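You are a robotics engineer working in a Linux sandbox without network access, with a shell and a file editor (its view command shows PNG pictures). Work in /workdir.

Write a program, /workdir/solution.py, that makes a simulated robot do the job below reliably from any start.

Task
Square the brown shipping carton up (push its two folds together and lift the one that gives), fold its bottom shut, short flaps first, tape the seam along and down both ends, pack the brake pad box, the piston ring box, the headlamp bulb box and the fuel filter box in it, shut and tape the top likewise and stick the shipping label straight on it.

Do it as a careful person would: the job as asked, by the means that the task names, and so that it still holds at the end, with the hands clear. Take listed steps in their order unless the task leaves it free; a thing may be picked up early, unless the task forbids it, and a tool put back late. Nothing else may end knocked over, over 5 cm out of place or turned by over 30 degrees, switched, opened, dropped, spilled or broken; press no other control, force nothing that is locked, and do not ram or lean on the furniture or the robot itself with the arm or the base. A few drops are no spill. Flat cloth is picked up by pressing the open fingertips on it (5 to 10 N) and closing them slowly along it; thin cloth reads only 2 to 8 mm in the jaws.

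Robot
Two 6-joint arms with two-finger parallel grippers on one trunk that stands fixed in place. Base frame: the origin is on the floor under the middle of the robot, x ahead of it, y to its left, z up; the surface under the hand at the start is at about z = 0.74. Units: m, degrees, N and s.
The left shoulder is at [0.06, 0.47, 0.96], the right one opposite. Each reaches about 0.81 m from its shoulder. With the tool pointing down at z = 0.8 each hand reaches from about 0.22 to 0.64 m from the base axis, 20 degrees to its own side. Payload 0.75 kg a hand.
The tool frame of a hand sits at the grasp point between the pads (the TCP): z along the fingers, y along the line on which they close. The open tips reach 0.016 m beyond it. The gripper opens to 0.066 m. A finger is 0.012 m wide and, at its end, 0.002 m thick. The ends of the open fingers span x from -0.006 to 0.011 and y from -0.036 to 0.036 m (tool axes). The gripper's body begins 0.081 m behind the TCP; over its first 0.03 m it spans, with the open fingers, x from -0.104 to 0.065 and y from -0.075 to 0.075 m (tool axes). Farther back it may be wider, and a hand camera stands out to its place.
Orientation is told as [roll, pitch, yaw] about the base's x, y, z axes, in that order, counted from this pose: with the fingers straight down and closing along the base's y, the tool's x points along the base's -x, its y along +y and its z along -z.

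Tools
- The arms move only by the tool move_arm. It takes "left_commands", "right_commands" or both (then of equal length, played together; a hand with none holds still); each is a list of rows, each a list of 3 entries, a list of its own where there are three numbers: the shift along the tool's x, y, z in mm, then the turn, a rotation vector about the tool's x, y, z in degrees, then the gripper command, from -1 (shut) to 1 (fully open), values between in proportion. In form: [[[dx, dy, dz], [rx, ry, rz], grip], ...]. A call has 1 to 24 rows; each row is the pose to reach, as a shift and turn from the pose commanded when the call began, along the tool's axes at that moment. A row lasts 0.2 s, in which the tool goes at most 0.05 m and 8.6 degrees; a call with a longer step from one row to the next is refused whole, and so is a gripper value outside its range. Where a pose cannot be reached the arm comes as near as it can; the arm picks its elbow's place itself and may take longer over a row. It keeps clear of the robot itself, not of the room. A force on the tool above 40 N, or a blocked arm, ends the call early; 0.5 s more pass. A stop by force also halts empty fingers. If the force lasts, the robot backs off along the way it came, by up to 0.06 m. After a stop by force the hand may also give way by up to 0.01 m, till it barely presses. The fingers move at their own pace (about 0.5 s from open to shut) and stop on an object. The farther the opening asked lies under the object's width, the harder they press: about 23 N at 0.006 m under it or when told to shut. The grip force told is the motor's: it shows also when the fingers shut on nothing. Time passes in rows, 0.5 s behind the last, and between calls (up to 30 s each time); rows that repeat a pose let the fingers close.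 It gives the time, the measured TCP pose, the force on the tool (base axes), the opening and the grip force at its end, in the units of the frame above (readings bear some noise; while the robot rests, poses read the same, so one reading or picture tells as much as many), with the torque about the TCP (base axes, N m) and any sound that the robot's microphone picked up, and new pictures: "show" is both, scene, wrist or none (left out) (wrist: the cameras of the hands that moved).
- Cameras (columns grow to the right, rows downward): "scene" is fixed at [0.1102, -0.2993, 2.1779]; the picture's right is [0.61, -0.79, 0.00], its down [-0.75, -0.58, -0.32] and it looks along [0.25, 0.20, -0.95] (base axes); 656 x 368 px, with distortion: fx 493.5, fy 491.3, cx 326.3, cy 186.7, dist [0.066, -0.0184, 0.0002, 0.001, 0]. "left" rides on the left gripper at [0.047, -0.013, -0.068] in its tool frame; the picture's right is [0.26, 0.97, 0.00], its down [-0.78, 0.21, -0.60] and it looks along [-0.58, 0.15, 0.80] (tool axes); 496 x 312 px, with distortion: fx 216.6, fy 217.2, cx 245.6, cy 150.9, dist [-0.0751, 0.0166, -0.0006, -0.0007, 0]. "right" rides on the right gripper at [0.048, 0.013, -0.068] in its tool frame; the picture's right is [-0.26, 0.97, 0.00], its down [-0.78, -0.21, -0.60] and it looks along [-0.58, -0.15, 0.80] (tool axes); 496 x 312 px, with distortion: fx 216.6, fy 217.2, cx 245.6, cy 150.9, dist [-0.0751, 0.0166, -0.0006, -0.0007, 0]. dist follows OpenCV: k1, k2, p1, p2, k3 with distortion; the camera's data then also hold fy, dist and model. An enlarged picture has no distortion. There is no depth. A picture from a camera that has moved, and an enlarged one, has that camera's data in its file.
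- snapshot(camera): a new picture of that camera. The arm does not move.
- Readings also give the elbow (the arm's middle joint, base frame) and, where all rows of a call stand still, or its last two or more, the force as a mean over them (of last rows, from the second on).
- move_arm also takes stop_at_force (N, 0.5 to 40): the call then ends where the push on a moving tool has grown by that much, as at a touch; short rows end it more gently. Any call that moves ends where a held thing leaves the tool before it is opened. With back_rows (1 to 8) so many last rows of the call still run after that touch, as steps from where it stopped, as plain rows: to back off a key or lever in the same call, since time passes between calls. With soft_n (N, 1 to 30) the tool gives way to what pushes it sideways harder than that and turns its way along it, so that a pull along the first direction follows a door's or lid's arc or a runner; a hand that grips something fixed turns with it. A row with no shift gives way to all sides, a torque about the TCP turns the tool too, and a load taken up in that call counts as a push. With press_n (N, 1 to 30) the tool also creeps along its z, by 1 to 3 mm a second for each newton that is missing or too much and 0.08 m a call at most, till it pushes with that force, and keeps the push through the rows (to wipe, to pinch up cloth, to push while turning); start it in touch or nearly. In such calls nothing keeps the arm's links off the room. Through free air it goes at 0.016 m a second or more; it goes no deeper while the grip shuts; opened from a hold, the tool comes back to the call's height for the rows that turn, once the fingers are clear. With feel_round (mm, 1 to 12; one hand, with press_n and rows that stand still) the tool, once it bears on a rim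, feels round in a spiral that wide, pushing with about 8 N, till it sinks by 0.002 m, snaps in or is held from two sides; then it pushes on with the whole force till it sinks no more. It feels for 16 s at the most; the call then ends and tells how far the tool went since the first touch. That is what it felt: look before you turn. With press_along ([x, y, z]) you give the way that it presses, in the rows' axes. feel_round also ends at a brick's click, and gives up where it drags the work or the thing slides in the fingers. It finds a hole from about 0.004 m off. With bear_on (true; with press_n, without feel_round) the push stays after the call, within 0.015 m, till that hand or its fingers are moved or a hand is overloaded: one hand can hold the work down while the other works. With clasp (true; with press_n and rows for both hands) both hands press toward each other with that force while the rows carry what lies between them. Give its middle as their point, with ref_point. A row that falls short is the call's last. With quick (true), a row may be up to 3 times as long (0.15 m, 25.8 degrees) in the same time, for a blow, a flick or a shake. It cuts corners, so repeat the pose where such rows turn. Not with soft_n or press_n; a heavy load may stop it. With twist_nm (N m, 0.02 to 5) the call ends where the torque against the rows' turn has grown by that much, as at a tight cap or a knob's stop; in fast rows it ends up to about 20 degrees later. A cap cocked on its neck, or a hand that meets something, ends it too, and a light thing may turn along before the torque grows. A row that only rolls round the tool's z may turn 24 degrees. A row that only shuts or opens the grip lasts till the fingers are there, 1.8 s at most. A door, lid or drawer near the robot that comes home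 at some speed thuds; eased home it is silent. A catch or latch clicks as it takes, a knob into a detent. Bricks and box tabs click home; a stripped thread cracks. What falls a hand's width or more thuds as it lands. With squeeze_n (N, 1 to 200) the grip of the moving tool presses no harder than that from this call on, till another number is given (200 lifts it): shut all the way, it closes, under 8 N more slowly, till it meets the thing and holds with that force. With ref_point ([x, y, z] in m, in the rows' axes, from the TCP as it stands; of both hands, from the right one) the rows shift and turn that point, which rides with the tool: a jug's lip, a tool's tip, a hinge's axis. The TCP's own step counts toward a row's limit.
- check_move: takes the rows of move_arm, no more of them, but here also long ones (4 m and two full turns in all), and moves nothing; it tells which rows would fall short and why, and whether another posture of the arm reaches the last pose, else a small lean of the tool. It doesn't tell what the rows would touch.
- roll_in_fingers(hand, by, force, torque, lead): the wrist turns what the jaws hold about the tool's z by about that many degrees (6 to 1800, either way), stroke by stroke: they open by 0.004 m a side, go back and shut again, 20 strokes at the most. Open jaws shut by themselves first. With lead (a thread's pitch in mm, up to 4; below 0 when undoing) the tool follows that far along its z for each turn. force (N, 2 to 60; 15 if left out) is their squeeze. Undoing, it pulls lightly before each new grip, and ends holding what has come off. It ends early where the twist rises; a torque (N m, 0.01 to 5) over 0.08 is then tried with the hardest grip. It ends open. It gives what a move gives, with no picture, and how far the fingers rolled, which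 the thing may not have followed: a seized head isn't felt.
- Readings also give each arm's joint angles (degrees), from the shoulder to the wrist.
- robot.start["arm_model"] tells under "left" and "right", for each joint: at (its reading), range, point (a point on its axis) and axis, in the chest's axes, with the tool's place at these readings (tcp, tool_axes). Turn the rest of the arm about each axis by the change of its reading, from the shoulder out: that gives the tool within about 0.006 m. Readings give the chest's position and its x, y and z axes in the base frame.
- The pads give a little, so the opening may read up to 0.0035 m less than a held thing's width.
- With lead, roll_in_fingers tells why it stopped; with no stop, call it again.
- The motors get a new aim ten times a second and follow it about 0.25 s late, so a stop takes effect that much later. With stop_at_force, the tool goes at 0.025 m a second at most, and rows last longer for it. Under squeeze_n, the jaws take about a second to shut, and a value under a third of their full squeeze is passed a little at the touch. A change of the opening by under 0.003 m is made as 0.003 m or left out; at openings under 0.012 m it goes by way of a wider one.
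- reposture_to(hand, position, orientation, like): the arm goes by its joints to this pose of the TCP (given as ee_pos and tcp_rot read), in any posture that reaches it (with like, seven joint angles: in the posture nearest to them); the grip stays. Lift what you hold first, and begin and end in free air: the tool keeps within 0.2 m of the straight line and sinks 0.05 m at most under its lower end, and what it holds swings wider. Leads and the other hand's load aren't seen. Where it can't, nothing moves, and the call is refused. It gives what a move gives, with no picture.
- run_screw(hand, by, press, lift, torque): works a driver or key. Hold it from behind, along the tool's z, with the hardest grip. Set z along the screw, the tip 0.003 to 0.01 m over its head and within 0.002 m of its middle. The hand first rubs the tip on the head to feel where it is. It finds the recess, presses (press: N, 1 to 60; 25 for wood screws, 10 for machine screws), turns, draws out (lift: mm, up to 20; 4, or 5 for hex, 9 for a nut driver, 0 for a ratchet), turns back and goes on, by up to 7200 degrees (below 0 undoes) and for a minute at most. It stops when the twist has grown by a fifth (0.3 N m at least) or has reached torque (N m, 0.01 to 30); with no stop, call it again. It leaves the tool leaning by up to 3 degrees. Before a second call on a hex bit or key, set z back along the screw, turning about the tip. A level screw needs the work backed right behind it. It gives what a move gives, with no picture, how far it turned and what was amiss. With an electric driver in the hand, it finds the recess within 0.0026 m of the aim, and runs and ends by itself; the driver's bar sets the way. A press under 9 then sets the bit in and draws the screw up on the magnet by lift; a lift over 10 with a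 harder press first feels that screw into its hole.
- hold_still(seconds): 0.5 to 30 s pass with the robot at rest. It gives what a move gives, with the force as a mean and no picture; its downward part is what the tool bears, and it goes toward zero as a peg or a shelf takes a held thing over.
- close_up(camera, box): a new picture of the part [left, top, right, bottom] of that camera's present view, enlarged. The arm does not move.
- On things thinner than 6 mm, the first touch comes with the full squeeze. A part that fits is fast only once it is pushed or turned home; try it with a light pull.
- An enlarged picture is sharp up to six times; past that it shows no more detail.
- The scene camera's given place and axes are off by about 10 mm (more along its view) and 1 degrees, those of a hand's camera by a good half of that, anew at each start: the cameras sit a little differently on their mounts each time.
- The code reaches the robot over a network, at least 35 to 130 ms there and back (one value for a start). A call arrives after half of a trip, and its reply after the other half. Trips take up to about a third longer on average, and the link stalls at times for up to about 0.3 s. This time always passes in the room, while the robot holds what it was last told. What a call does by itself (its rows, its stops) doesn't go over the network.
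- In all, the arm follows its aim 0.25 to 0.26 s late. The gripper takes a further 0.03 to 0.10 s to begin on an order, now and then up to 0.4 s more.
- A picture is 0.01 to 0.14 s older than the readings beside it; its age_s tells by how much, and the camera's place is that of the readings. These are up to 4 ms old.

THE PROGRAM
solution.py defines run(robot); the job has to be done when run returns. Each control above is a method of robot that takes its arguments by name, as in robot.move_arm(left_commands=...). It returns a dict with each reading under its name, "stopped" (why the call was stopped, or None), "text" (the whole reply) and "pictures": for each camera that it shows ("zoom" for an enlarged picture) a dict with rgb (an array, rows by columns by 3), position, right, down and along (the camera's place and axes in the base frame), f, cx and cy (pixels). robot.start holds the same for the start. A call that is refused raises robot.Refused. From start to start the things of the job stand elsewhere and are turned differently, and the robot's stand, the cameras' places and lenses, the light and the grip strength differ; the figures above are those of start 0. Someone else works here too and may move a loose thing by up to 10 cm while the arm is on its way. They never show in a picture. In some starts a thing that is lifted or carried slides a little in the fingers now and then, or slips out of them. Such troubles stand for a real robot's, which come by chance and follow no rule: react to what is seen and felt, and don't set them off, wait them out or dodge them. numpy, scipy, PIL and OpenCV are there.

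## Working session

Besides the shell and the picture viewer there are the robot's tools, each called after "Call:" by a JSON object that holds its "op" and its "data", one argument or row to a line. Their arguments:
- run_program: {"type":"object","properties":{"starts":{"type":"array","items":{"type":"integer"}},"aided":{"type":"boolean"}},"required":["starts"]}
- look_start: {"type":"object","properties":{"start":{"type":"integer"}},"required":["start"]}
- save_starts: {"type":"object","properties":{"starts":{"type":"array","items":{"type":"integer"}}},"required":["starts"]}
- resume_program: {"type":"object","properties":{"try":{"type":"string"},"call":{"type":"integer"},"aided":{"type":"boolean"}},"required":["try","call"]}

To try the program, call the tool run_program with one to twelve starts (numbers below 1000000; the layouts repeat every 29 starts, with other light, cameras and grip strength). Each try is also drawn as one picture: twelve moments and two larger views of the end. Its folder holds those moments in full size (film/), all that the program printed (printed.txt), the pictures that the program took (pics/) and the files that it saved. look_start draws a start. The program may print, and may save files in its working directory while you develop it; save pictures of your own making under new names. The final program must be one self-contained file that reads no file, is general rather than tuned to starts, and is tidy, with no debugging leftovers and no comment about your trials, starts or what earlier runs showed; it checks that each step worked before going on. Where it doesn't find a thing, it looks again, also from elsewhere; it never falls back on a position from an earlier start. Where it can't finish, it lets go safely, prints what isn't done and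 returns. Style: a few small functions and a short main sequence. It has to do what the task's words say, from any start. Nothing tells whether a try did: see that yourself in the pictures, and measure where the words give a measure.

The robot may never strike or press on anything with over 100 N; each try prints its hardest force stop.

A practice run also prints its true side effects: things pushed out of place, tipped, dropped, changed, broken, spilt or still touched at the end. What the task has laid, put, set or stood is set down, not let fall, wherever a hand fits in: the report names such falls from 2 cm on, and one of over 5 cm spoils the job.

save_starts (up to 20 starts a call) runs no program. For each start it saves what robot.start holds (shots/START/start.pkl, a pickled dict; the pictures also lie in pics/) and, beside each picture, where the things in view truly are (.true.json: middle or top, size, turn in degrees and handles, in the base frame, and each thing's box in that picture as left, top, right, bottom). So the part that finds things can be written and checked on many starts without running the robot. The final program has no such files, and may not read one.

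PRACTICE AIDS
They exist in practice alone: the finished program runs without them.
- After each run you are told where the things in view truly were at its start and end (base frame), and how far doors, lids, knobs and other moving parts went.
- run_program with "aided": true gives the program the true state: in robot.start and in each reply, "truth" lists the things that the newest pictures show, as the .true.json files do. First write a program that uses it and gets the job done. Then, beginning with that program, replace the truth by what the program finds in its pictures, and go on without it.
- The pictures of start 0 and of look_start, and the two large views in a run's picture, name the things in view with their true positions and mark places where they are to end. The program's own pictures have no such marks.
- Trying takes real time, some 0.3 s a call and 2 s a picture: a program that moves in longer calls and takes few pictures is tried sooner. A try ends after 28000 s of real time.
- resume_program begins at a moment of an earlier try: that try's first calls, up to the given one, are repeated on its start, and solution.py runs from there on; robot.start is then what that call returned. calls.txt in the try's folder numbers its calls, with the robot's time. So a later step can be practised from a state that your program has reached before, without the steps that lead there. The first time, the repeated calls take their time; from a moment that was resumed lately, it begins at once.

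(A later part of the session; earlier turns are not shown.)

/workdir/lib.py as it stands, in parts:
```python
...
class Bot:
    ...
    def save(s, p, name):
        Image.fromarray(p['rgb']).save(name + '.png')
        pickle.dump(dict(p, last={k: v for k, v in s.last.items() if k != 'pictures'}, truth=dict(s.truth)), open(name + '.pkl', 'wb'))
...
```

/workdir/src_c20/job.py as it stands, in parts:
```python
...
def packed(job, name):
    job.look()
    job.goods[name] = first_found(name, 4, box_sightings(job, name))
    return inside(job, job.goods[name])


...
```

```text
truly, at the end (base frame, m): brown shipping carton middle [0.475, -0.019, 0.792], turned -132.0 degrees; shipping label middle [0.382, 0.064, 0.845], turned 138.0 degrees; brown shipping carton front top flap middle [0.443, 0.01, 0.843], turned to 90.2 degrees (shut 90.0, open 0.0); brown shipping carton left top flap middle [0.462, 0.094, 0.839], turned to 90.1 degrees (shut 90.0, open 0.0); brown shipping carton right top flap middle [0.355, -0.021, 0.839], turned to 90.2 degrees (shut 90.0, open 0.0); brown shipping carton back top flap middle [0.374, 0.064, 0.843], turned to 90.3 degrees (shut 90.0, open 0.0); brown shipping carton left wall middle [0.49, 0.127, 0.792], turned to 87.7 degrees (shut 90.0, open 0.0); brown shipping carton right wall middle [0.327, -0.054, 0.792], turned to 87.7 degrees (shut 90.0, open 0.0); brown shipping carton back wall middle [0.342, 0.092, 0.792], turned to 92.3 degrees (shut 90.0, open 0.0); brown shipping carton back bottom flap middle [0.374, 0.064, 0.742], turned to 90.0 degrees (shut 90.0, open 0.0); red tape gun middle [0.53, 0.375, 0.778], turned 1.0 degrees; carton leaflet middle [0.846, 0.087, 0.873], turned -92.0 degrees; spares board middle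 [0.535, -0.364, 0.75], turned 98.0 degrees; tape board middle [0.527, 0.438, 0.75], turned -91.0 degrees
truly, parts that move: brown shipping carton left bottom flap turns from 90 (shut) to 0 (open) degrees: 0 at the start, 0 to 151.9 on the way, 89.7 at the end; brown shipping carton front bottom flap turns from 90 (shut) to 0 (open) degrees: 0 at the start, -46.3 to 90.3 on the way, 90 at the end; brown shipping carton left wall turns from 90 (shut) to 0 (open) degrees: 2 at the start, 2 to 135 on the way, 87.7 at the end; brown shipping carton back bottom flap turns from 90 (shut) to 0 (open) degrees: 0 at the start, -45.6 to 90.3 on the way, 90 at the end; brown shipping carton left top flap turns from 90 (shut) to 0 (open) degrees: 0 at the start, 0 to 151.4 on the way, 90.1 at the end; brown shipping carton front top flap turns from 90 (shut) to 0 (open) degrees: 0 at the start, -42.9 to 90.3 on the way, 90.2 at the end; brown shipping carton back wall turns from 90 (shut) to 0 (open) degrees: 178 at the start, 45 to 178 on the way, 92.3 at the end; brown shipping carton back top flap turns from 90 (shut) to 0 (open) degrees: 0 at the start, -46 to 90.3 on the way, 90.3 at the end
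Trouble in trying to shut and tape the carton: the tape did not take
The carton is packed, taped and labelled.

start 1024: the program ran to its end; ended at 1802 s after 1023 calls; force stops 0; side effects: none; picture: runs/188_start1024/film.png
truly, at the start (base frame, m): brake pad box middle [0.636, -0.421, 0.764], turned -156.0 degrees; brown shipping carton inside top [0.391, 0.052, 0.828], turned -78.0 degrees; piston ring box middle [0.589, -0.333, 0.76], turned -149.0 degrees; headlamp bulb box middle [0.504, -0.493, 0.769], turned -151.0 degrees; fuel filter box middle [0.457, -0.405, 0.768], turned -154.0 degrees; shipping label middle [0.526, 0.463, 0.824], turned -93.0 degrees; brown shipping carton left bottom flap middle [0.339, 0.077, 0.749], turned to 0.0 degrees (shut 90.0, open 0.0); brown shipping carton front bottom flap middle [0.343, 0.042, 0.742], turned to 0.0 degrees (shut 90.0, open 0.0); brown shipping carton left wall middle [0.427, 0.096, 0.749], turned to 2.0 degrees (shut 90.0, open 0.0); orange work t-shirt middle [0.482, -0.793, 0.788], its own corners (two of the hem, then the upper outer ends) [[0.481, -0.665, 0.754], [0.507, -0.801, 0.746], [0.36, -0.69, 0.745], [0.547, -0.714, 0.745]], the middle of its top edge [0.453, -0.922, 0.749], 13% lying open; laundry basket middle [0.465, -0.795, 0.782], turned -90.0 degrees; brown shipping carton left top flap middle [0.515, 0.115, 0.749], turned to 0.0 degrees (shut 90.0, open 0.0); brown shipping carton front top flap middle [0.526, 0.081, 0.742], turned to 0.0 degrees (shut 90.0, open 0.0); brown shipping carton back bottom flap middle [0.378, -0.124, 0.752], turned to 0.0 degrees (shut 90.0, open 0.0); brown shipping carton back wall middle [0.47, -0.105, 0.752], turned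 to 178.0 degrees (shut 90.0, open 0.0); red tape gun middle [0.457, 0.32, 0.778], turned -3.0 degrees
truly, at the end (base frame, m): brown shipping carton middle [0.433, -0.049, 0.792], turned -138.0 degrees; shipping label middle [0.343, 0.044, 0.846], turned 132.0 degrees; brown shipping carton left top flap middle [0.432, 0.065, 0.839], turned to 90.6 degrees (shut 90.0, open 0.0); laundry basket middle [0.465, -0.795, 0.782], turned -90.0 degrees; brown shipping carton back top flap middle [0.341, 0.044, 0.843], turned to 90.0 degrees (shut 90.0, open 0.0); brown shipping carton front top flap middle [0.404, -0.017, 0.843], turned to 90.2 degrees (shut 90.0, open 0.0); brown shipping carton left wall middle [0.463, 0.095, 0.792], turned to 88.1 degrees (shut 90.0, open 0.0); brown shipping carton back wall middle [0.312, 0.076, 0.792], turned to 91.9 degrees (shut 90.0, open 0.0); brown shipping carton right top flap middle [0.313, -0.038, 0.839], turned to 90.2 degrees (shut 90.0, open 0.0); red tape gun middle [0.464, 0.323, 0.778], turned 0.0 degrees; folded work t-shirt middle [0.854, -0.789, 0.769], turned -89.0 degrees; folded work t-shirt middle [0.871, -0.784, 0.749], turned -91.0 degrees; brown shipping carton right wall middle [0.282, -0.068, 0.792], turned to 88.1 degrees (shut 90.0, open 0.0); tape board middle [0.462, 0.385, 0.75], turned -93.0 degrees; spares board middle [0.538, -0.418, 0.75], turned 118.0 degrees
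truly, parts that move: brown shipping carton left bottom flap turns from 90 (shut) to 0 (open) degrees: 0 at the start, 0 to 152.3 on the way, 89.7 at the end; brown shipping carton front bottom flap turns from 90 (shut) to 0 (open) degrees: 0 at the start, -44.1 to 90.3 on the way, 90 at the end; brown shipping carton left wall turns from 90 (shut) to 0 (open) degrees: 2 at the start, 2 to 135 on the way, 88.1 at the end; brown shipping carton left top flap turns from 90 (shut) to 0 (open) degrees: 0 at the start, 0 to 152.2 on the way, 90.6 at the end; brown shipping carton front top flap turns from 90 (shut) to 0 (open) degrees: 0 at the start, -45.8 to 90.3 on the way, 90.2 at the end; brown shipping carton back bottom flap turns from 90 (shut) to 0 (open) degrees: 0 at the start, -45.3 to 90.3 on the way, 90 at the end; brown shipping carton back wall turns from 90 (shut) to 0 (open) degrees: 178 at the start, 45 to 178 on the way, 91.9 at the end; brown shipping carton right bottom flap turns from 90 (shut) to 0 (open) degrees: -0 at the start, -5.2 to 151.9 on the way, 89.7 at the end
The carton is packed, taped and labelled.

start 1025: the program ran to its end; ended at 1630 s after 959 calls; force stops 0; side effects: none; picture: runs/188_start1025/film.png
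truly, at the start (base frame, m): brake pad box middle [0.42, -0.368, 0.764], turned -95.0 degrees; brown shipping carton inside top [0.367, 0.023, 0.828], turned -86.0 degrees; piston ring box middle [0.32, -0.366, 0.76], turned -88.0 degrees; headlamp bulb box middle [0.417, -0.518, 0.769], turned -90.0 degrees; fuel filter box middle [0.317, -0.516, 0.768], turned -93.0 degrees; shipping label middle [0.504, 0.408, 0.824], turned -92.0 degrees; brown shipping carton left bottom flap middle [0.319, 0.055, 0.749], turned to 0.0 degrees (shut 90.0, open 0.0); brown shipping carton left wall middle [0.409, 0.062, 0.749], turned to 2.0 degrees (shut 90.0, open 0.0); brown shipping carton front bottom flap middle [0.318, 0.02, 0.742], turned to 0.0 degrees (shut 90.0, open 0.0); brown shipping carton left top flap middle [0.499, 0.068, 0.749], turned to 0.0 degrees (shut 90.0, open 0.0); brown shipping carton front top flap middle [0.505, 0.033, 0.742], turned to 0.0 degrees (shut 90.0, open 0.0); brown shipping carton back bottom flap middle [0.33, -0.149, 0.752], turned to 0.0 degrees (shut 90.0, open 0.0); brown shipping carton back wall middle [0.423, -0.143, 0.752], turned to 178.0 degrees (shut 90.0, open 0.0); red tape gun middle [0.438, 0.263, 0.778], turned -2.0 degrees; brown shipping carton back top flap middle [0.517, -0.137, 0.752], turned to 0.0 degrees (shut 90.0, open 0.0); spares board middle [0.368, -0.452, 0.75], turned 179.0 degrees
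truly, at the end (base frame, m): brown shipping carton middle [0.438, -0.049, 0.792], turned -137.0 degrees; shipping label middle [0.354, 0.04, 0.845], turned 133.0 degrees; brown shipping carton front top flap middle [0.409, -0.017, 0.843], turned to 90.2 degrees (shut 90.0, open 0.0); brown shipping carton left top flap middle [0.436, 0.065, 0.839], turned to 90.7 degrees (shut 90.0, open 0.0); brown shipping carton right top flap middle [0.318, -0.04, 0.839], turned to 90.4 degrees (shut 90.0, open 0.0); brown shipping carton back top flap middle [0.345, 0.042, 0.843], turned to 90.0 degrees (shut 90.0, open 0.0); brown shipping carton left wall middle [0.466, 0.095, 0.792], turned to 87.8 degrees (shut 90.0, open 0.0); brown shipping carton right wall middle [0.288, -0.07, 0.792], turned to 87.8 degrees (shut 90.0, open 0.0); brown shipping carton back wall middle [0.316, 0.074, 0.792], turned to 92.2 degrees (shut 90.0, open 0.0); brown shipping carton back bottom flap middle [0.345, 0.042, 0.742], turned to 90.0 degrees (shut 90.0, open 0.0); carton leaflet middle [0.768, -0.016, 0.873], turned -95.0 degrees; red tape gun middle [0.449, 0.26, 0.778], turned -3.0 degrees; tape board middle [0.441, 0.328, 0.75], turned -92.0 degrees; label feeder middle [0.53, 0.407, 0.786], turned -92.0 degrees
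truly, parts that move: brown shipping carton left bottom flap turns from 90 (shut) to 0 (open) degrees: 0 at the start, 0 to 152.2 on the way, 89.7 at the end; brown shipping carton left wall turns from 90 (shut) to 0 (open) degrees: 2 at the start, 2 to 135 on the way, 87.8 at the end; brown shipping carton front bottom flap turns from 90 (shut) to 0 (open) degrees: 0 at the start, -46.5 to 90.3 on the way, 90 at the end; brown shipping carton left top flap turns from 90 (shut) to 0 (open) degrees: 0 at the start, 0 to 151.9 on the way, 90.7 at the end; brown shipping carton front top flap turns from 90 (shut) to 0 (open) degrees: 0 at the start, -46.1 to 90.3 on the way, 90.2 at the end; brown shipping carton back bottom flap turns from 90 (shut) to 0 (open) degrees: 0 at the start, -44.1 to 90.3 on the way, 90 at the end; brown shipping carton back wall turns from 90 (shut) to 0 (open) degrees: 178 at the start, 45 to 178 on the way, 92.2 at the end; brown shipping carton back top flap turns from 90 (shut) to 0 (open) degrees: 0 at the start, -45.2 to 90.3 on the way, 90 at the end
The carton is packed, taped and labelled.

start 1026: the program ran to its end; ended at 1586 s after 958 calls; force stops 0; side effects: none; picture: runs/188_start1026/film.png
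truly, at the start (base frame, m): brake pad box middle [0.664, -0.362, 0.764], turned -178.0 degrees; brown shipping carton inside top [0.387, 0.086, 0.828], turned -85.0 degrees; piston ring box middle [0.653, -0.262, 0.76], turned -171.0 degrees; headlamp bulb box middle [0.515, -0.378, 0.769], turned -173.0 degrees; fuel filter box middle [0.504, -0.279, 0.768], turned -176.0 degrees; shipping label middle [0.505, 0.572, 0.824], turned -90.0 degrees; brown shipping carton left bottom flap middle [0.339, 0.117, 0.749], turned to 0.0 degrees (shut 90.0, open 0.0); brown shipping carton front bottom flap middle [0.338, 0.081, 0.742], turned to 0.0 degrees (shut 90.0, open 0.0); brown shipping carton left wall middle [0.428, 0.125, 0.749], turned to 2.0 degrees (shut 90.0, open 0.0); orange work t-shirt middle [0.482, -0.693, 0.788], its own corners (two of the hem, then the upper outer ends) [[0.482, -0.564, 0.754], [0.507, -0.701, 0.746], [0.36, -0.59, 0.745], [0.547, -0.614, 0.745]], the middle of its top edge [0.453, -0.822, 0.749], 13% lying open; laundry basket middle [0.465, -0.695, 0.782], turned -90.0 degrees; brown shipping carton left top flap middle [0.518, 0.133, 0.749], turned to 0.0 degrees (shut 90.0, open 0.0); brown shipping carton back bottom flap middle [0.354, -0.088, 0.752], turned to 0.0 degrees (shut 90.0, open 0.0); brown shipping carton front top flap middle [0.525, 0.099, 0.742], turned to 0.0 degrees (shut 90.0, open 0.0); brown shipping carton back wall middle [0.447, -0.079, 0.752], turned to 178.0 degrees (shut 90.0, open 0.0); brown shipping carton back top flap middle [0.541, -0.07, 0.752], turned to 0.0 degrees (shut 90.0, open 0.0)
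truly, at the end (base frame, m): brown shipping carton middle [0.436, -0.047, 0.792], turned -137.0 degrees; shipping label middle [0.352, 0.042, 0.846], turned 133.0 degrees; brown shipping carton front top flap middle [0.406, -0.016, 0.843], turned to 90.2 degrees (shut 90.0, open 0.0); brown shipping carton left top flap middle [0.433, 0.067, 0.839], turned to 90.5 degrees (shut 90.0, open 0.0); brown shipping carton back top flap middle [0.342, 0.044, 0.843], turned to 90.2 degrees (shut 90.0, open 0.0); brown shipping carton right top flap middle [0.316, -0.039, 0.839], turned to 90.4 degrees (shut 90.0, open 0.0); brown shipping carton left wall middle [0.463, 0.097, 0.792], turned to 87.8 degrees (shut 90.0, open 0.0); brown shipping carton right wall middle [0.285, -0.069, 0.792], turned to 87.8 degrees (shut 90.0, open 0.0); brown shipping carton back wall middle [0.313, 0.075, 0.792], turned to 92.2 degrees (shut 90.0, open 0.0); brown shipping carton right bottom flap middle [0.316, -0.039, 0.745], turned to 89.7 degrees (shut 90.0, open 0.0); spares board middle [0.574, -0.321, 0.75], turned 96.0 degrees; carton leaflet middle [0.804, 0.079, 0.873], turned -106.0 degrees; red tape gun middle [0.452, 0.426, 0.778], turned 2.0 degrees
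truly, parts that move: brown shipping carton left bottom flap turns from 90 (shut) to 0 (open) degrees: 0 at the start, 0 to 151.9 on the way, 89.7 at the end; brown shipping carton front bottom flap turns from 90 (shut) to 0 (open) degrees: 0 at the start, -46.3 to 90.3 on the way, 90 at the end; brown shipping carton left wall turns from 90 (shut) to 0 (open) degrees: 2 at the start, 2 to 135 on the way, 87.8 at the end; brown shipping carton left top flap turns from 90 (shut) to 0 (open) degrees: 0 at the start, 0 to 151.7 on the way, 90.5 at the end; brown shipping carton back bottom flap turns from 90 (shut) to 0 (open) degrees: 0 at the start, -43.6 to 90.3 on the way, 90 at the end; brown shipping carton front top flap turns from 90 (shut) to 0 (open) degrees: 0 at the start, -45.8 to 90.3 on the way, 90.2 at the end; brown shipping carton back wall turns from 90 (shut) to 0 (open) degrees: 178 at the start, 45 to 178 on the way, 92.2 at the end; brown shipping carton back top flap turns from 90 (shut) to 0 (open) degrees: 0 at the start, -45.7 to 90.3 on the way, 90.2 at the end
The carton is packed, taped and labelled.

start 1027: the program ran to its end; ended at 1577 s after 954 calls; force stops 0; side effects: none; picture: runs/188_start1027/film.png
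truly, at the start (base frame, m): brake pad box middle [0.524, -0.424, 0.764], turned 167.0 degrees; brown shipping carton inside top [0.389, 0.097, 0.828], turned -81.0 degrees; piston ring box middle [0.54, -0.325, 0.76], turned 174.0 degrees; headlamp bulb box middle [0.376, -0.4, 0.769], turned 172.0 degrees; fuel filter box middle [0.392, -0.301, 0.768], turned 169.0 degrees; shipping label middle [0.505, 0.503, 0.824], turned -92.0 degrees; brown shipping carton back bottom flap middle [0.368, -0.078, 0.752], turned to 0.0 degrees (shut 90.0, open 0.0); brown shipping carton left bottom flap middle [0.339, 0.125, 0.749], turned to 0.0 degrees (shut 90.0, open 0.0); brown shipping carton back wall middle [0.46, -0.063, 0.752], turned to 178.0 degrees (shut 90.0, open 0.0); brown shipping carton front bottom flap middle [0.341, 0.09, 0.742], turned to 0.0 degrees (shut 90.0, open 0.0); brown shipping carton left wall middle [0.428, 0.139, 0.749], turned to 2.0 degrees (shut 90.0, open 0.0); spares board middle [0.448, -0.361, 0.75], turned 81.0 degrees; brown shipping carton back top flap middle [0.553, -0.049, 0.752], turned to 0.0 degrees (shut 90.0, open 0.0); brown shipping carton left top flap middle [0.517, 0.153, 0.749], turned to 0.0 degrees (shut 90.0, open 0.0); brown shipping carton front top flap middle [0.526, 0.119, 0.742], turned to 0.0 degrees (shut 90.0, open 0.0); red tape gun middle [0.438, 0.358, 0.778], turned -2.0 degrees
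truly, at the end (base frame, m): brown shipping carton middle [0.442, -0.05, 0.792], turned -137.0 degrees; shipping label middle [0.363, 0.044, 0.845], turned 132.0 degrees; brown shipping carton front top flap middle [0.413, -0.018, 0.843], turned to 90.2 degrees (shut 90.0, open 0.0); brown shipping carton left top flap middle [0.44, 0.064, 0.839], turned to 90.6 degrees (shut 90.0, open 0.0); brown shipping carton back top flap middle [0.349, 0.042, 0.843], turned to 90.2 degrees (shut 90.0, open 0.0); brown shipping carton left wall middle [0.47, 0.095, 0.792], turned to 87.8 degrees (shut 90.0, open 0.0); carton leaflet middle [0.763, 0.014, 0.873], turned -82.0 degrees; brown shipping carton right top flap middle [0.322, -0.04, 0.839], turned to 90.7 degrees (shut 90.0, open 0.0); brown shipping carton back wall middle [0.32, 0.074, 0.792], turned to 92.2 degrees (shut 90.0, open 0.0); spares board middle [0.448, -0.361, 0.75], turned 81.0 degrees; brown shipping carton right wall middle [0.291, -0.071, 0.792], turned to 87.8 degrees (shut 90.0, open 0.0); red tape gun middle [0.445, 0.359, 0.778], turned -1.0 degrees; brown shipping carton right bottom flap middle [0.322, -0.04, 0.745], turned to 89.7 degrees (shut 90.0, open 0.0); tape board middle [0.442, 0.423, 0.75], turned -92.0 degrees
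truly, parts that move: brown shipping carton back bottom flap turns from 90 (shut) to 0 (open) degrees: 0 at the start, -42.7 to 90.3 on the way, 90 at the end; brown shipping carton left bottom flap turns from 90 (shut) to 0 (open) degrees: 0 at the start, 0 to 152 on the way, 89.7 at the end; brown shipping carton back wall turns from 90 (shut) to 0 (open) degrees: 178 at the start, 45 to 178 on the way, 92.2 at the end; brown shipping carton front bottom flap turns from 90 (shut) to 0 (open) degrees: 0 at the start, -44.8 to 90.3 on the way, 90 at the end; brown shipping carton left wall turns from 90 (shut) to 0 (open) degrees: 2 at the start, 2 to 135 on the way, 87.8 at the end; brown shipping carton back top flap turns from 90 (shut) to 0 (open) degrees: 0 at the start, -45.9 to 90.3 on the way, 90.2 at the end; brown shipping carton left top flap turns from 90 (shut) to 0 (open) degrees: 0 at the start, 0 to 151.8 on the way, 90.6 at the end; brown shipping carton front top flap turns from 90 (shut) to 0 (open) degrees: 0 at the start, -45.5 to 90.3 on the way, 90.2 at the end
The carton is packed, taped and labelled.
```

```bash
cd /workdir && python3 - <<'E'
from PIL import Image, ImageDraw
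import glob
W=Image.new('RGB',(5*400,2*400))
for k,s in enumerate(range(1018,1028)):
    f=sorted(glob.glob(f'runs/188_start{s}/film/*.png'))
    if k==0: print(f, Image.open(f[-1]).size)
    im=Image.open(f[-1]).convert('RGB'); w,h=im.size
    c=im.crop((int(w*.5-h*.42),int(h*.08),int(w*.5+h*.42),int(h*.92))).resize((400,400),Image.LANCZOS)
    ImageDraw.Draw(c).text((4,4),str(s),fill='yellow'); W.paste(c,(k%5*400,k//5*400))
W.save('v/end.png')
E
for s in 1018 1022; do ls runs/188_start$s/pics | grep png | tr '\n' ' '; echo; done
```

```text
['runs/188_start1018/film/00_0s.png', 'runs/188_start1018/film/01_55s.png', 'runs/188_start1018/film/02_112s.png', 'runs/188_start1018/film/03_204s.png', 'runs/188_start1018/film/04_317s.png', 'runs/188_start1018/film/05_488s.png', 'runs/188_start1018/film/06_671s.png', 'runs/188_start1018/film/07_872s.png', 'runs/188_start1018/film/08_1075s.png', 'runs/188_start1018/film/09_1322s.png', 'runs/188_start1018/film/10_1627s.png', 'runs/188_start1018/film/11_1920s.png'] (640, 400)
000_left.png 000_right.png 000_scene.png 002_zoom.png 009_left.png 014_left.png 018_left.png 022_left.png 027_left.png 031_left.png 039_left.png 041_zoom.png 045_right.png 050_right.png 054_right.png 057_right.png 061_right.png 068_right.png 070_zoom.png 071_zoom.png 088_zoom.png 090_zoom.png 091_zoom.png 092_zoom.png 1021_zoom.png 1022_zoom.png 1026_left.png 102_zoom.png 1032_right.png 1039_zoom.png 1043_left.png 1047_left.png 1090_zoom.png 1091_zoom.png 1095_left.png 1100_right.png 1107_zoom.png 1111_left.png 1115_left.png 1160_zoom.png 1161_zoom.png 1165_left.png 1169_right.png 1171_zoom.png 1172_zoom.png 1174_zoom.png 1181_left.png 120_zoom.png 1217_zoom.png 1218_zoom.png 125_right.png 127_zoom.png 135_zoom.png 145_zoom.png 147_zoom.png 158_zoom.png 171_zoom.png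 172_zoom.png 173_zoom.png 183_zoom.png 201_zoom.png 202_zoom.png 214_zoom.png 235_zoom.png 236_zoom.png 244_zoom.png 262_zoom.png 263_zoom.png 264_zoom.png 275_zoom.png 304_zoom.png 306_zoom.png 312_left.png 318_left.png 465_zoom.png 466_zoom.png 470_left.png 476_right.png 479_zoom.png 489_zoom.png 514_zoom.png 516_zoom.png 523_zoom.png 534_zoom.png 536_zoom.png 545_zoom.png 557_zoom.png 558_zoom.png 562_right.png 566_right.png 572_right.png 578_zoom.png 588_zoom.png 592_right.png 594_zoom.png 598_right.png 602_right.png 610_right.png 618_zoom.png 628_zoom.png 632_right.png 634_zoom.png 638_right.png 642_right.png 658_zoom.png 666_right.png 669_zoom.png 673_right.png 690_zoom.png 698_right.png 701_right.png 708_zoom.png 719_zoom.png 723_right.png 725_zoom.png 729_right.png 733_right.png 739_right.png 745_zoom.png 755_zoom.png 759_right.png 761_zoom.png 762_zoom.png 769_zoom.png 786_zoom.png 787_zoom.png 799_zoom.png 815_zoom.png 816_zoom.png 825_zoom.png 844_zoom.png 845_zoom.png 846_zoom.png 856_zoom.png 884_zoom.png 886_zoom.png 893_left.png 897_left.png 
000_left.png 000_right.png 000_scene.png 003_zoom.png 010_left.png 015_left.png 019_left.png 023_left.png 028_left.png 032_left.png 040_left.png 042_zoom.png 047_right.png 052_right.png 056_right.png 059_right.png 063_right.png 070_right.png 072_zoom.png 073_zoom.png 090_zoom.png 092_zoom.png 093_zoom.png 094_zoom.png 103_zoom.png 1083_zoom.png 1084_zoom.png 1088_left.png 1094_right.png 1096_zoom.png 1097_zoom.png 1099_zoom.png 1106_left.png 112_zoom.png 1147_zoom.png 1148_zoom.png 129_zoom.png 134_right.png 136_zoom.png 143_zoom.png 156_zoom.png 157_zoom.png 169_zoom.png 181_zoom.png 182_zoom.png 183_zoom.png 193_zoom.png 212_zoom.png 213_zoom.png 222_zoom.png 240_zoom.png 241_zoom.png 253_zoom.png 271_zoom.png 273_zoom.png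 274_zoom.png 285_zoom.png 312_zoom.png 314_zoom.png 320_left.png 326_left.png 446_zoom.png 447_zoom.png 451_left.png 457_right.png 464_zoom.png 469_left.png 475_left.png 542_zoom.png 543_zoom.png 547_left.png 551_right.png 553_zoom.png 564_zoom.png 585_zoom.png 586_zoom.png 594_zoom.png 604_zoom.png 606_zoom.png 615_zoom.png 629_zoom.png 630_zoom.png 634_right.png 638_right.png 644_right.png 652_zoom.png 658_right.png 664_right.png 671_zoom.png 680_zoom.png 684_right.png 686_zoom.png 691_right.png 695_right.png 701_right.png 707_zoom.png 714_zoom.png 718_right.png 720_zoom.png 725_right.png 729_right.png 744_zoom.png 750_right.png 756_zoom.png 767_zoom.png 771_right.png 773_zoom.png 777_right.png 781_right.png 787_right.png 793_zoom.png 804_zoom.png 808_right.png 810_zoom.png 812_zoom.png 820_zoom.png 837_zoom.png 839_zoom.png 849_zoom.png 865_zoom.png 866_zoom.png 877_zoom.png 894_zoom.png 895_zoom.png 896_zoom.png 908_zoom.png 936_zoom.png 938_zoom.png 946_left.png 950_left.png 
```

View /workdir/v/end.png

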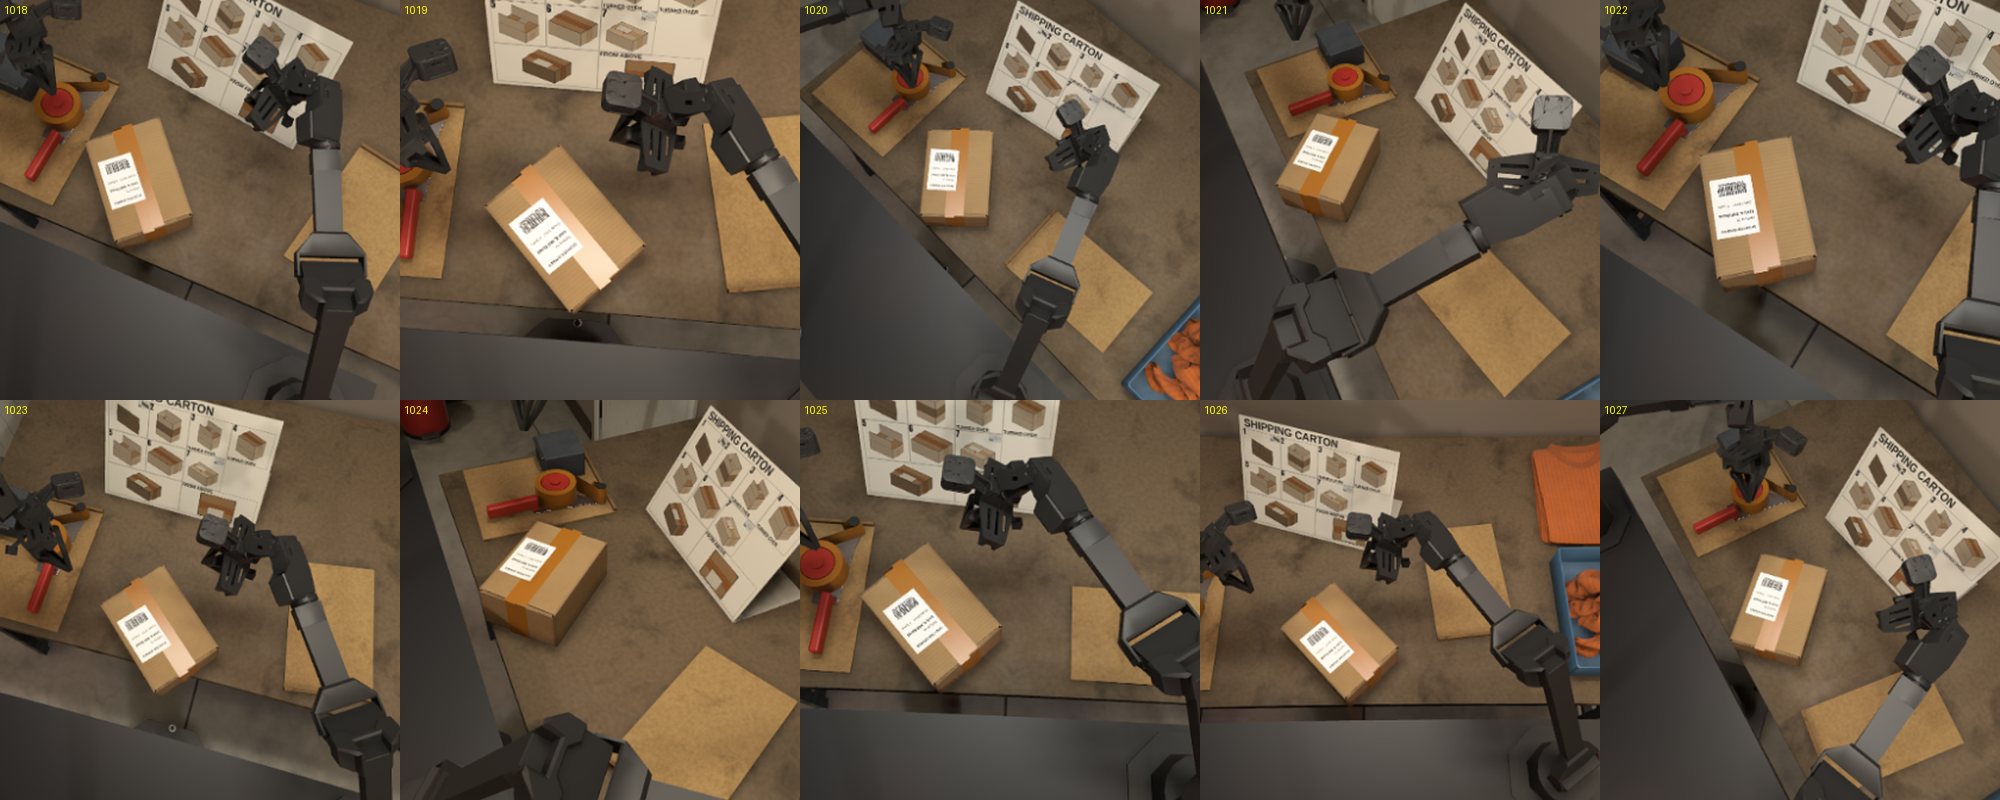

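```bash
cd /workdir && python3 - <<'E'
from PIL import Image, ImageDraw
import glob, re, os
def pics(s):
    return sorted(((int(os.path.basename(f).split('_')[0]), os.path.basename(f).split('_')[1][:-4], f) for f in glob.glob(f'runs/188_start{s}/pics/*.png')))
P=Image.new('RGB',(5*400,2*252)); T=[Image.new('RGB',(4*400,5*252)) for _ in range(2)]
for k,s in enumerate(range(1018,1028)):
    p=pics(s)
    # tape checks: zoom, zoom, left, right in a row
    checks=[(a,b) for z,a,b in zip(p,p[1:],p[2:]) if (z[1],a[1],b[1])==('zoom','left','right') and a[0]>300]
    runs3=[c[0] for a,b,c in zip(p,p[1:],p[2:]) if a[1]==b[1]==c[1]=='right' and a[0]>400]
    bottom=[c for c in checks if c[0][0]<runs3[0]]; top=[c for c in checks if c[0][0]>runs3[0]]
    last=[x for x in p if x[1]=='right' and x[0]<top[0][0][0]][-1]
    print(s,'bottom checks',len(bottom),'top checks',len(top),last[0])
    im=Image.open(last[2]).convert('RGB').resize((400,252)); ImageDraw.Draw(im).text((4,4),f'{s} {last[0]}',fill='yellow'); P.paste(im,(k%5*400,k//5*252))
    for j,x in enumerate([*bottom[-1],*top[-1]]):
        im=Image.open(x[2]).convert('RGB').resize((400,252)); ImageDraw.Draw(im).text((4,4),f'{s} {"bottom" if j<2 else "top"} {x[1]}',fill='yellow'); T[k//5].paste(im,(j*400,k%5*252))
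P.save('v/packed.png'); T[0].save('v/tape0.png'); T[1].save('v/tape1.png')
E
```

```text
1018 bottom checks 1 top checks 3 759
1019 bottom checks 1 top checks 1 719
1020 bottom checks 1 top checks 1 709
1021 bottom checks 1 top checks 1 732
1022 bottom checks 2 top checks 1 808
1023 bottom checks 1 top checks 3 710
1024 bottom checks 1 top checks 1 734
1025 bottom checks 1 top checks 1 703
1026 bottom checks 1 top checks 1 700
1027 bottom checks 1 top checks 1 694
```

View /workdir/v/packed.png

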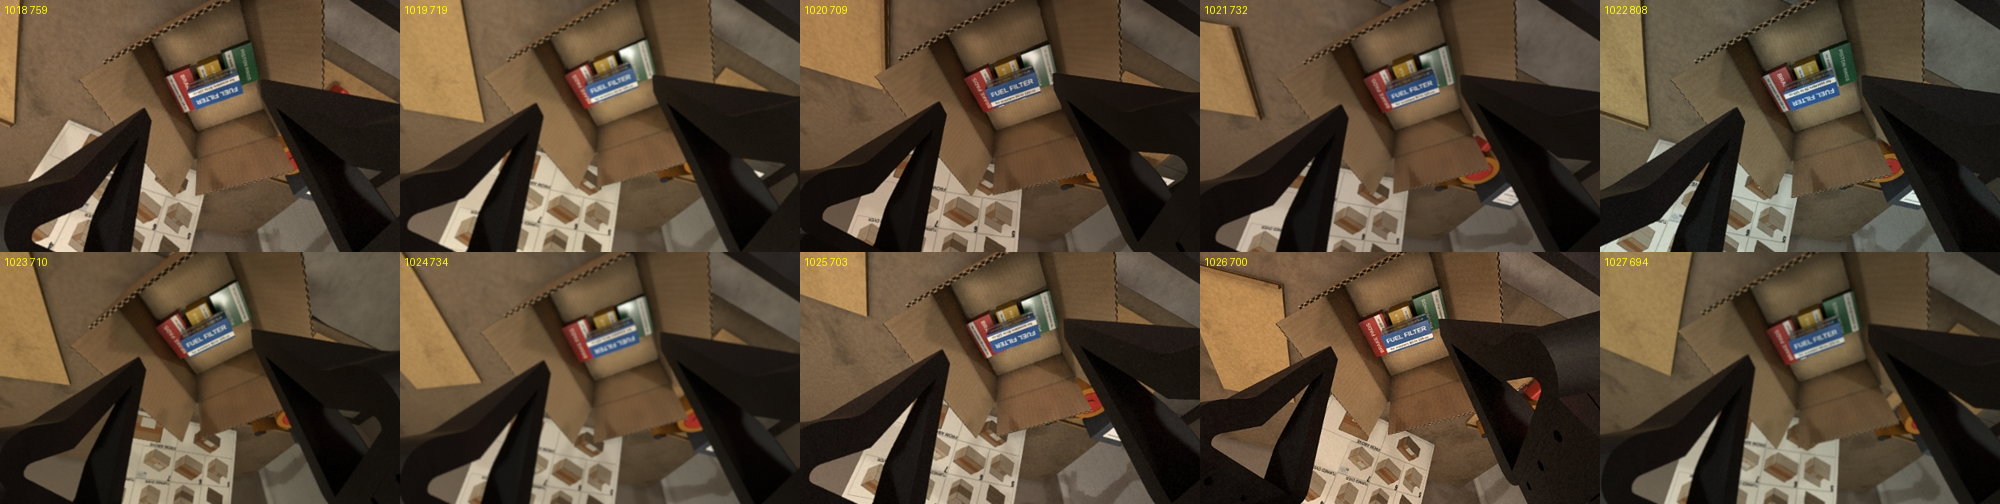

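View /workdir/v/tape0.png

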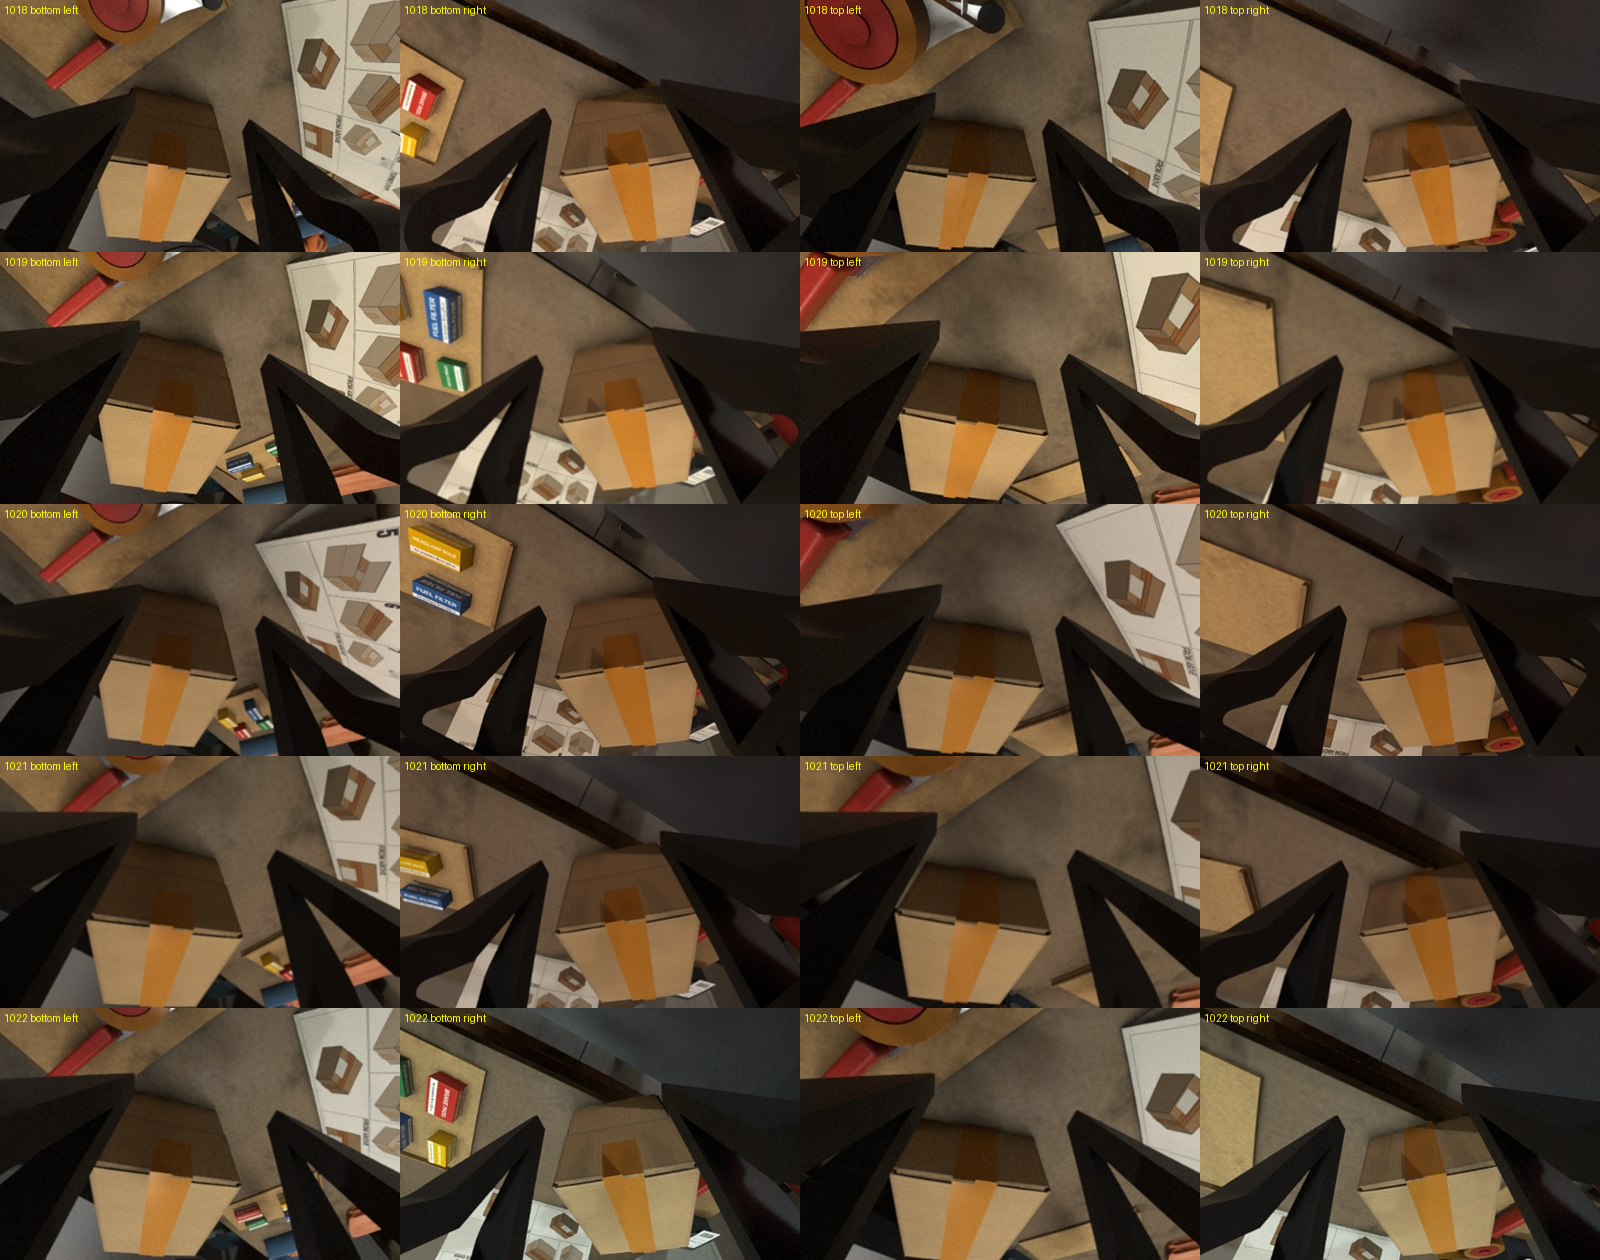

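View /workdir/v/tape1.png

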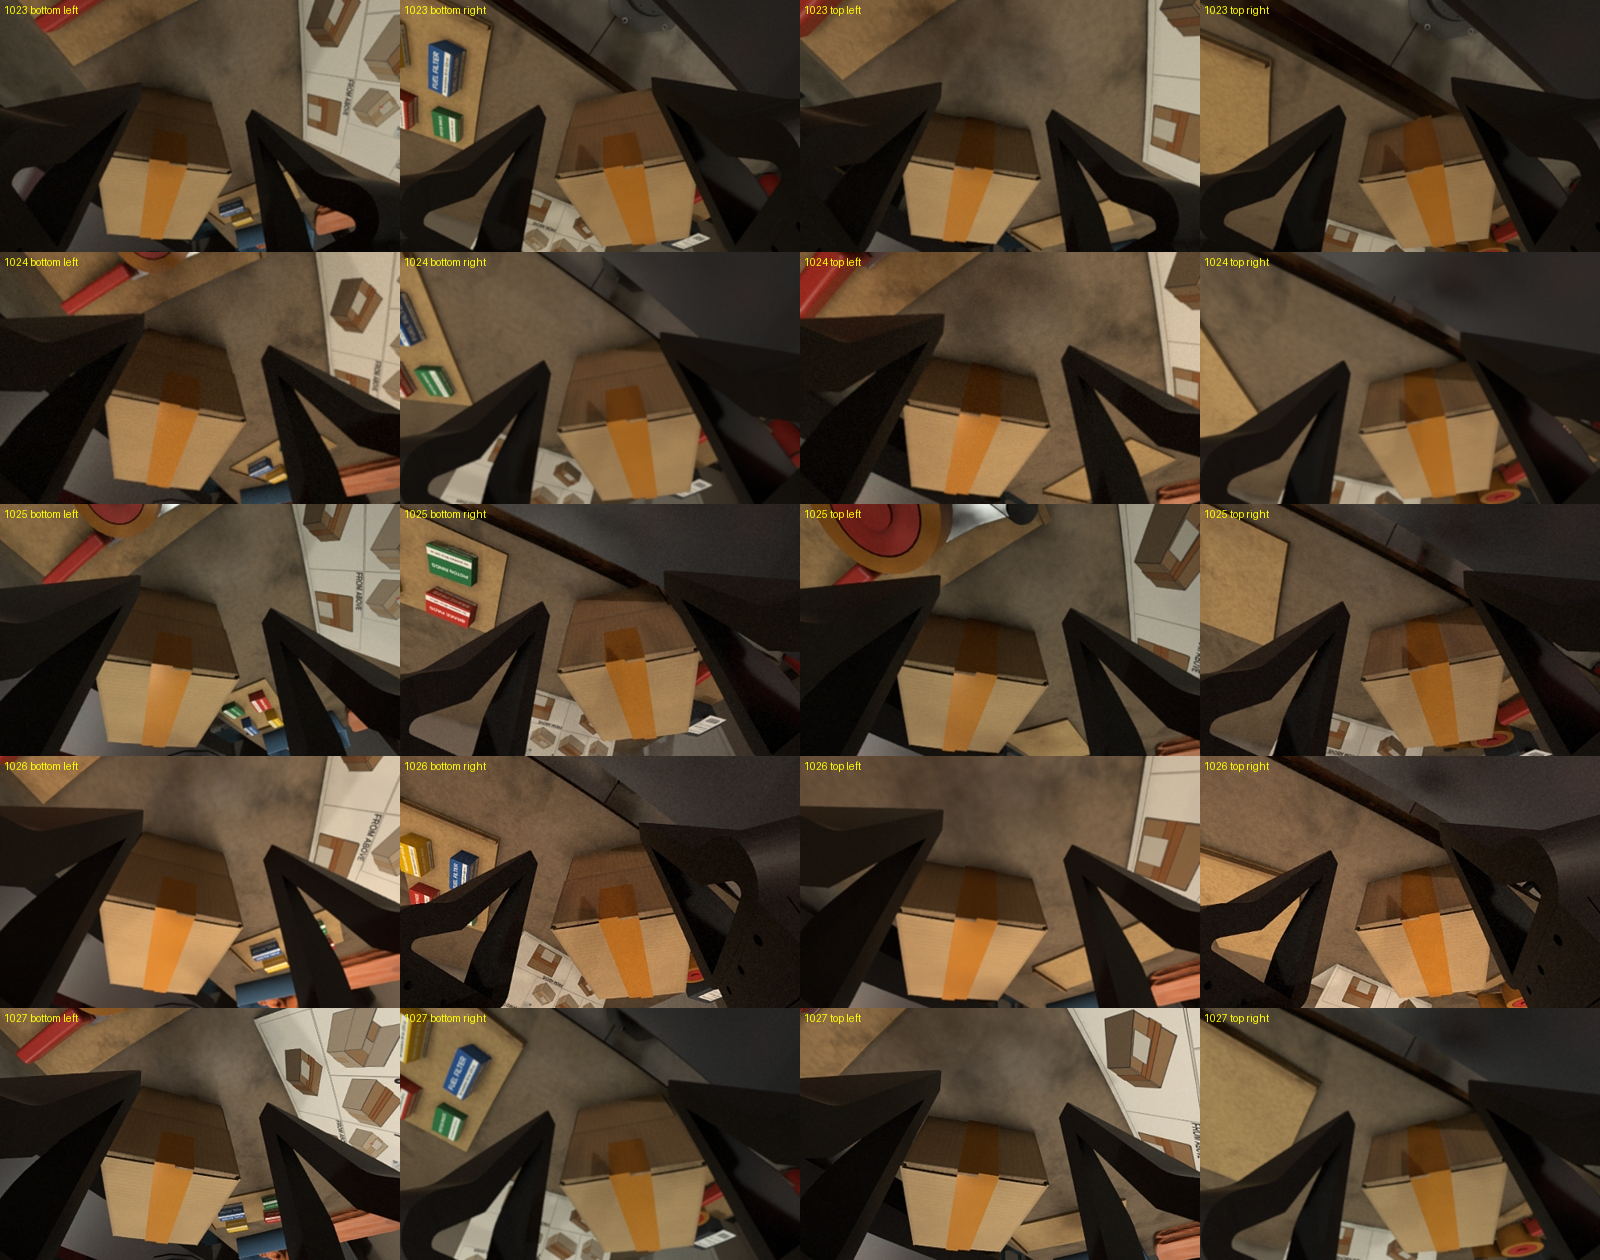

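```bash
cd /workdir && cmp solution.py runs/188_start1018/solution.py && echo same-as-run; grep -n "^import\|^from" solution.py; grep -n -i "open(\|pickle\|truth\|imread\|imwrite\|debug\|TODO\|trial\|start [0-9]\|run [0-9]" solution.py; grep -n "print(" solution.py; python3 - <<'E'
import ast,re
src=open('solution.py').read(); t=ast.parse(src)
names=[n.name for n in ast.walk(t) if isinstance(n,(ast.FunctionDef,ast.ClassDef))]+[x.id for n in t.body if isinstance(n,ast.Assign) for tg in n.targets for x in ast.walk(tg) if isinstance(x,ast.Name)]
print('unused:',[n for n in set(names) if len(re.findall(r'\b'+n+r'\b',src))<2])
E
sed -n '/^STEPS/,$p' solution.py
```

```text
same-as-run
6:import re
7:from contextlib import suppress
8:from dataclasses import dataclass, replace
9:from functools import cached_property
10:from itertools import cycle, groupby, product
12:import cv2
13:import numpy as np
14:from numpy.linalg import inv, norm
15:from scipy.ndimage import map_coordinates
16:from scipy.optimize import least_squares
17:from scipy.spatial import KDTree
18:from scipy.spatial.transform import Rotation
1180:def squeeze_open(job, gap, rise):
1247:    squeeze_open(job, gap, rise)
994:                print(f'Trouble in trying to {what}: {trouble}')
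1870:            print(f'Stopped: {trouble}. Not done:', ', '.join(what for what, _ in STEPS[done:]))
1872:    print('The carton is packed, taped and labelled.')
unused: ['run']
STEPS = (('find the things', survey),
         ('square the carton up', square_up),
         ('stand it bottom up', stand_up),
         ('spread the long bottom flaps', spread),
         ('fold the short bottom flaps', fold_short_flaps),
         ('shut and tape the bottom', shut_and_tape),
         ('tip it over', tip_over),
         ('stand it top up', stand_up),
         ('spread the long top flaps', spread),
         ('pack the four boxes', pack),
         ('fold the short top flaps', fold_short_flaps),
         ('shut and tape the top', shut_and_tape),
         ('stick the label on', put_label_on))


def run(robot):
    job = Job(robot)
    for done, (_, step) in enumerate(STEPS):
        try:
            step(job)
        except Exception as trouble:
            job.arms.withdraw()
            print(f'Stopped: {trouble}. Not done:', ', '.join(what for what, _ in STEPS[done:]))
            return
    print('The carton is packed, taped and labelled.')
```

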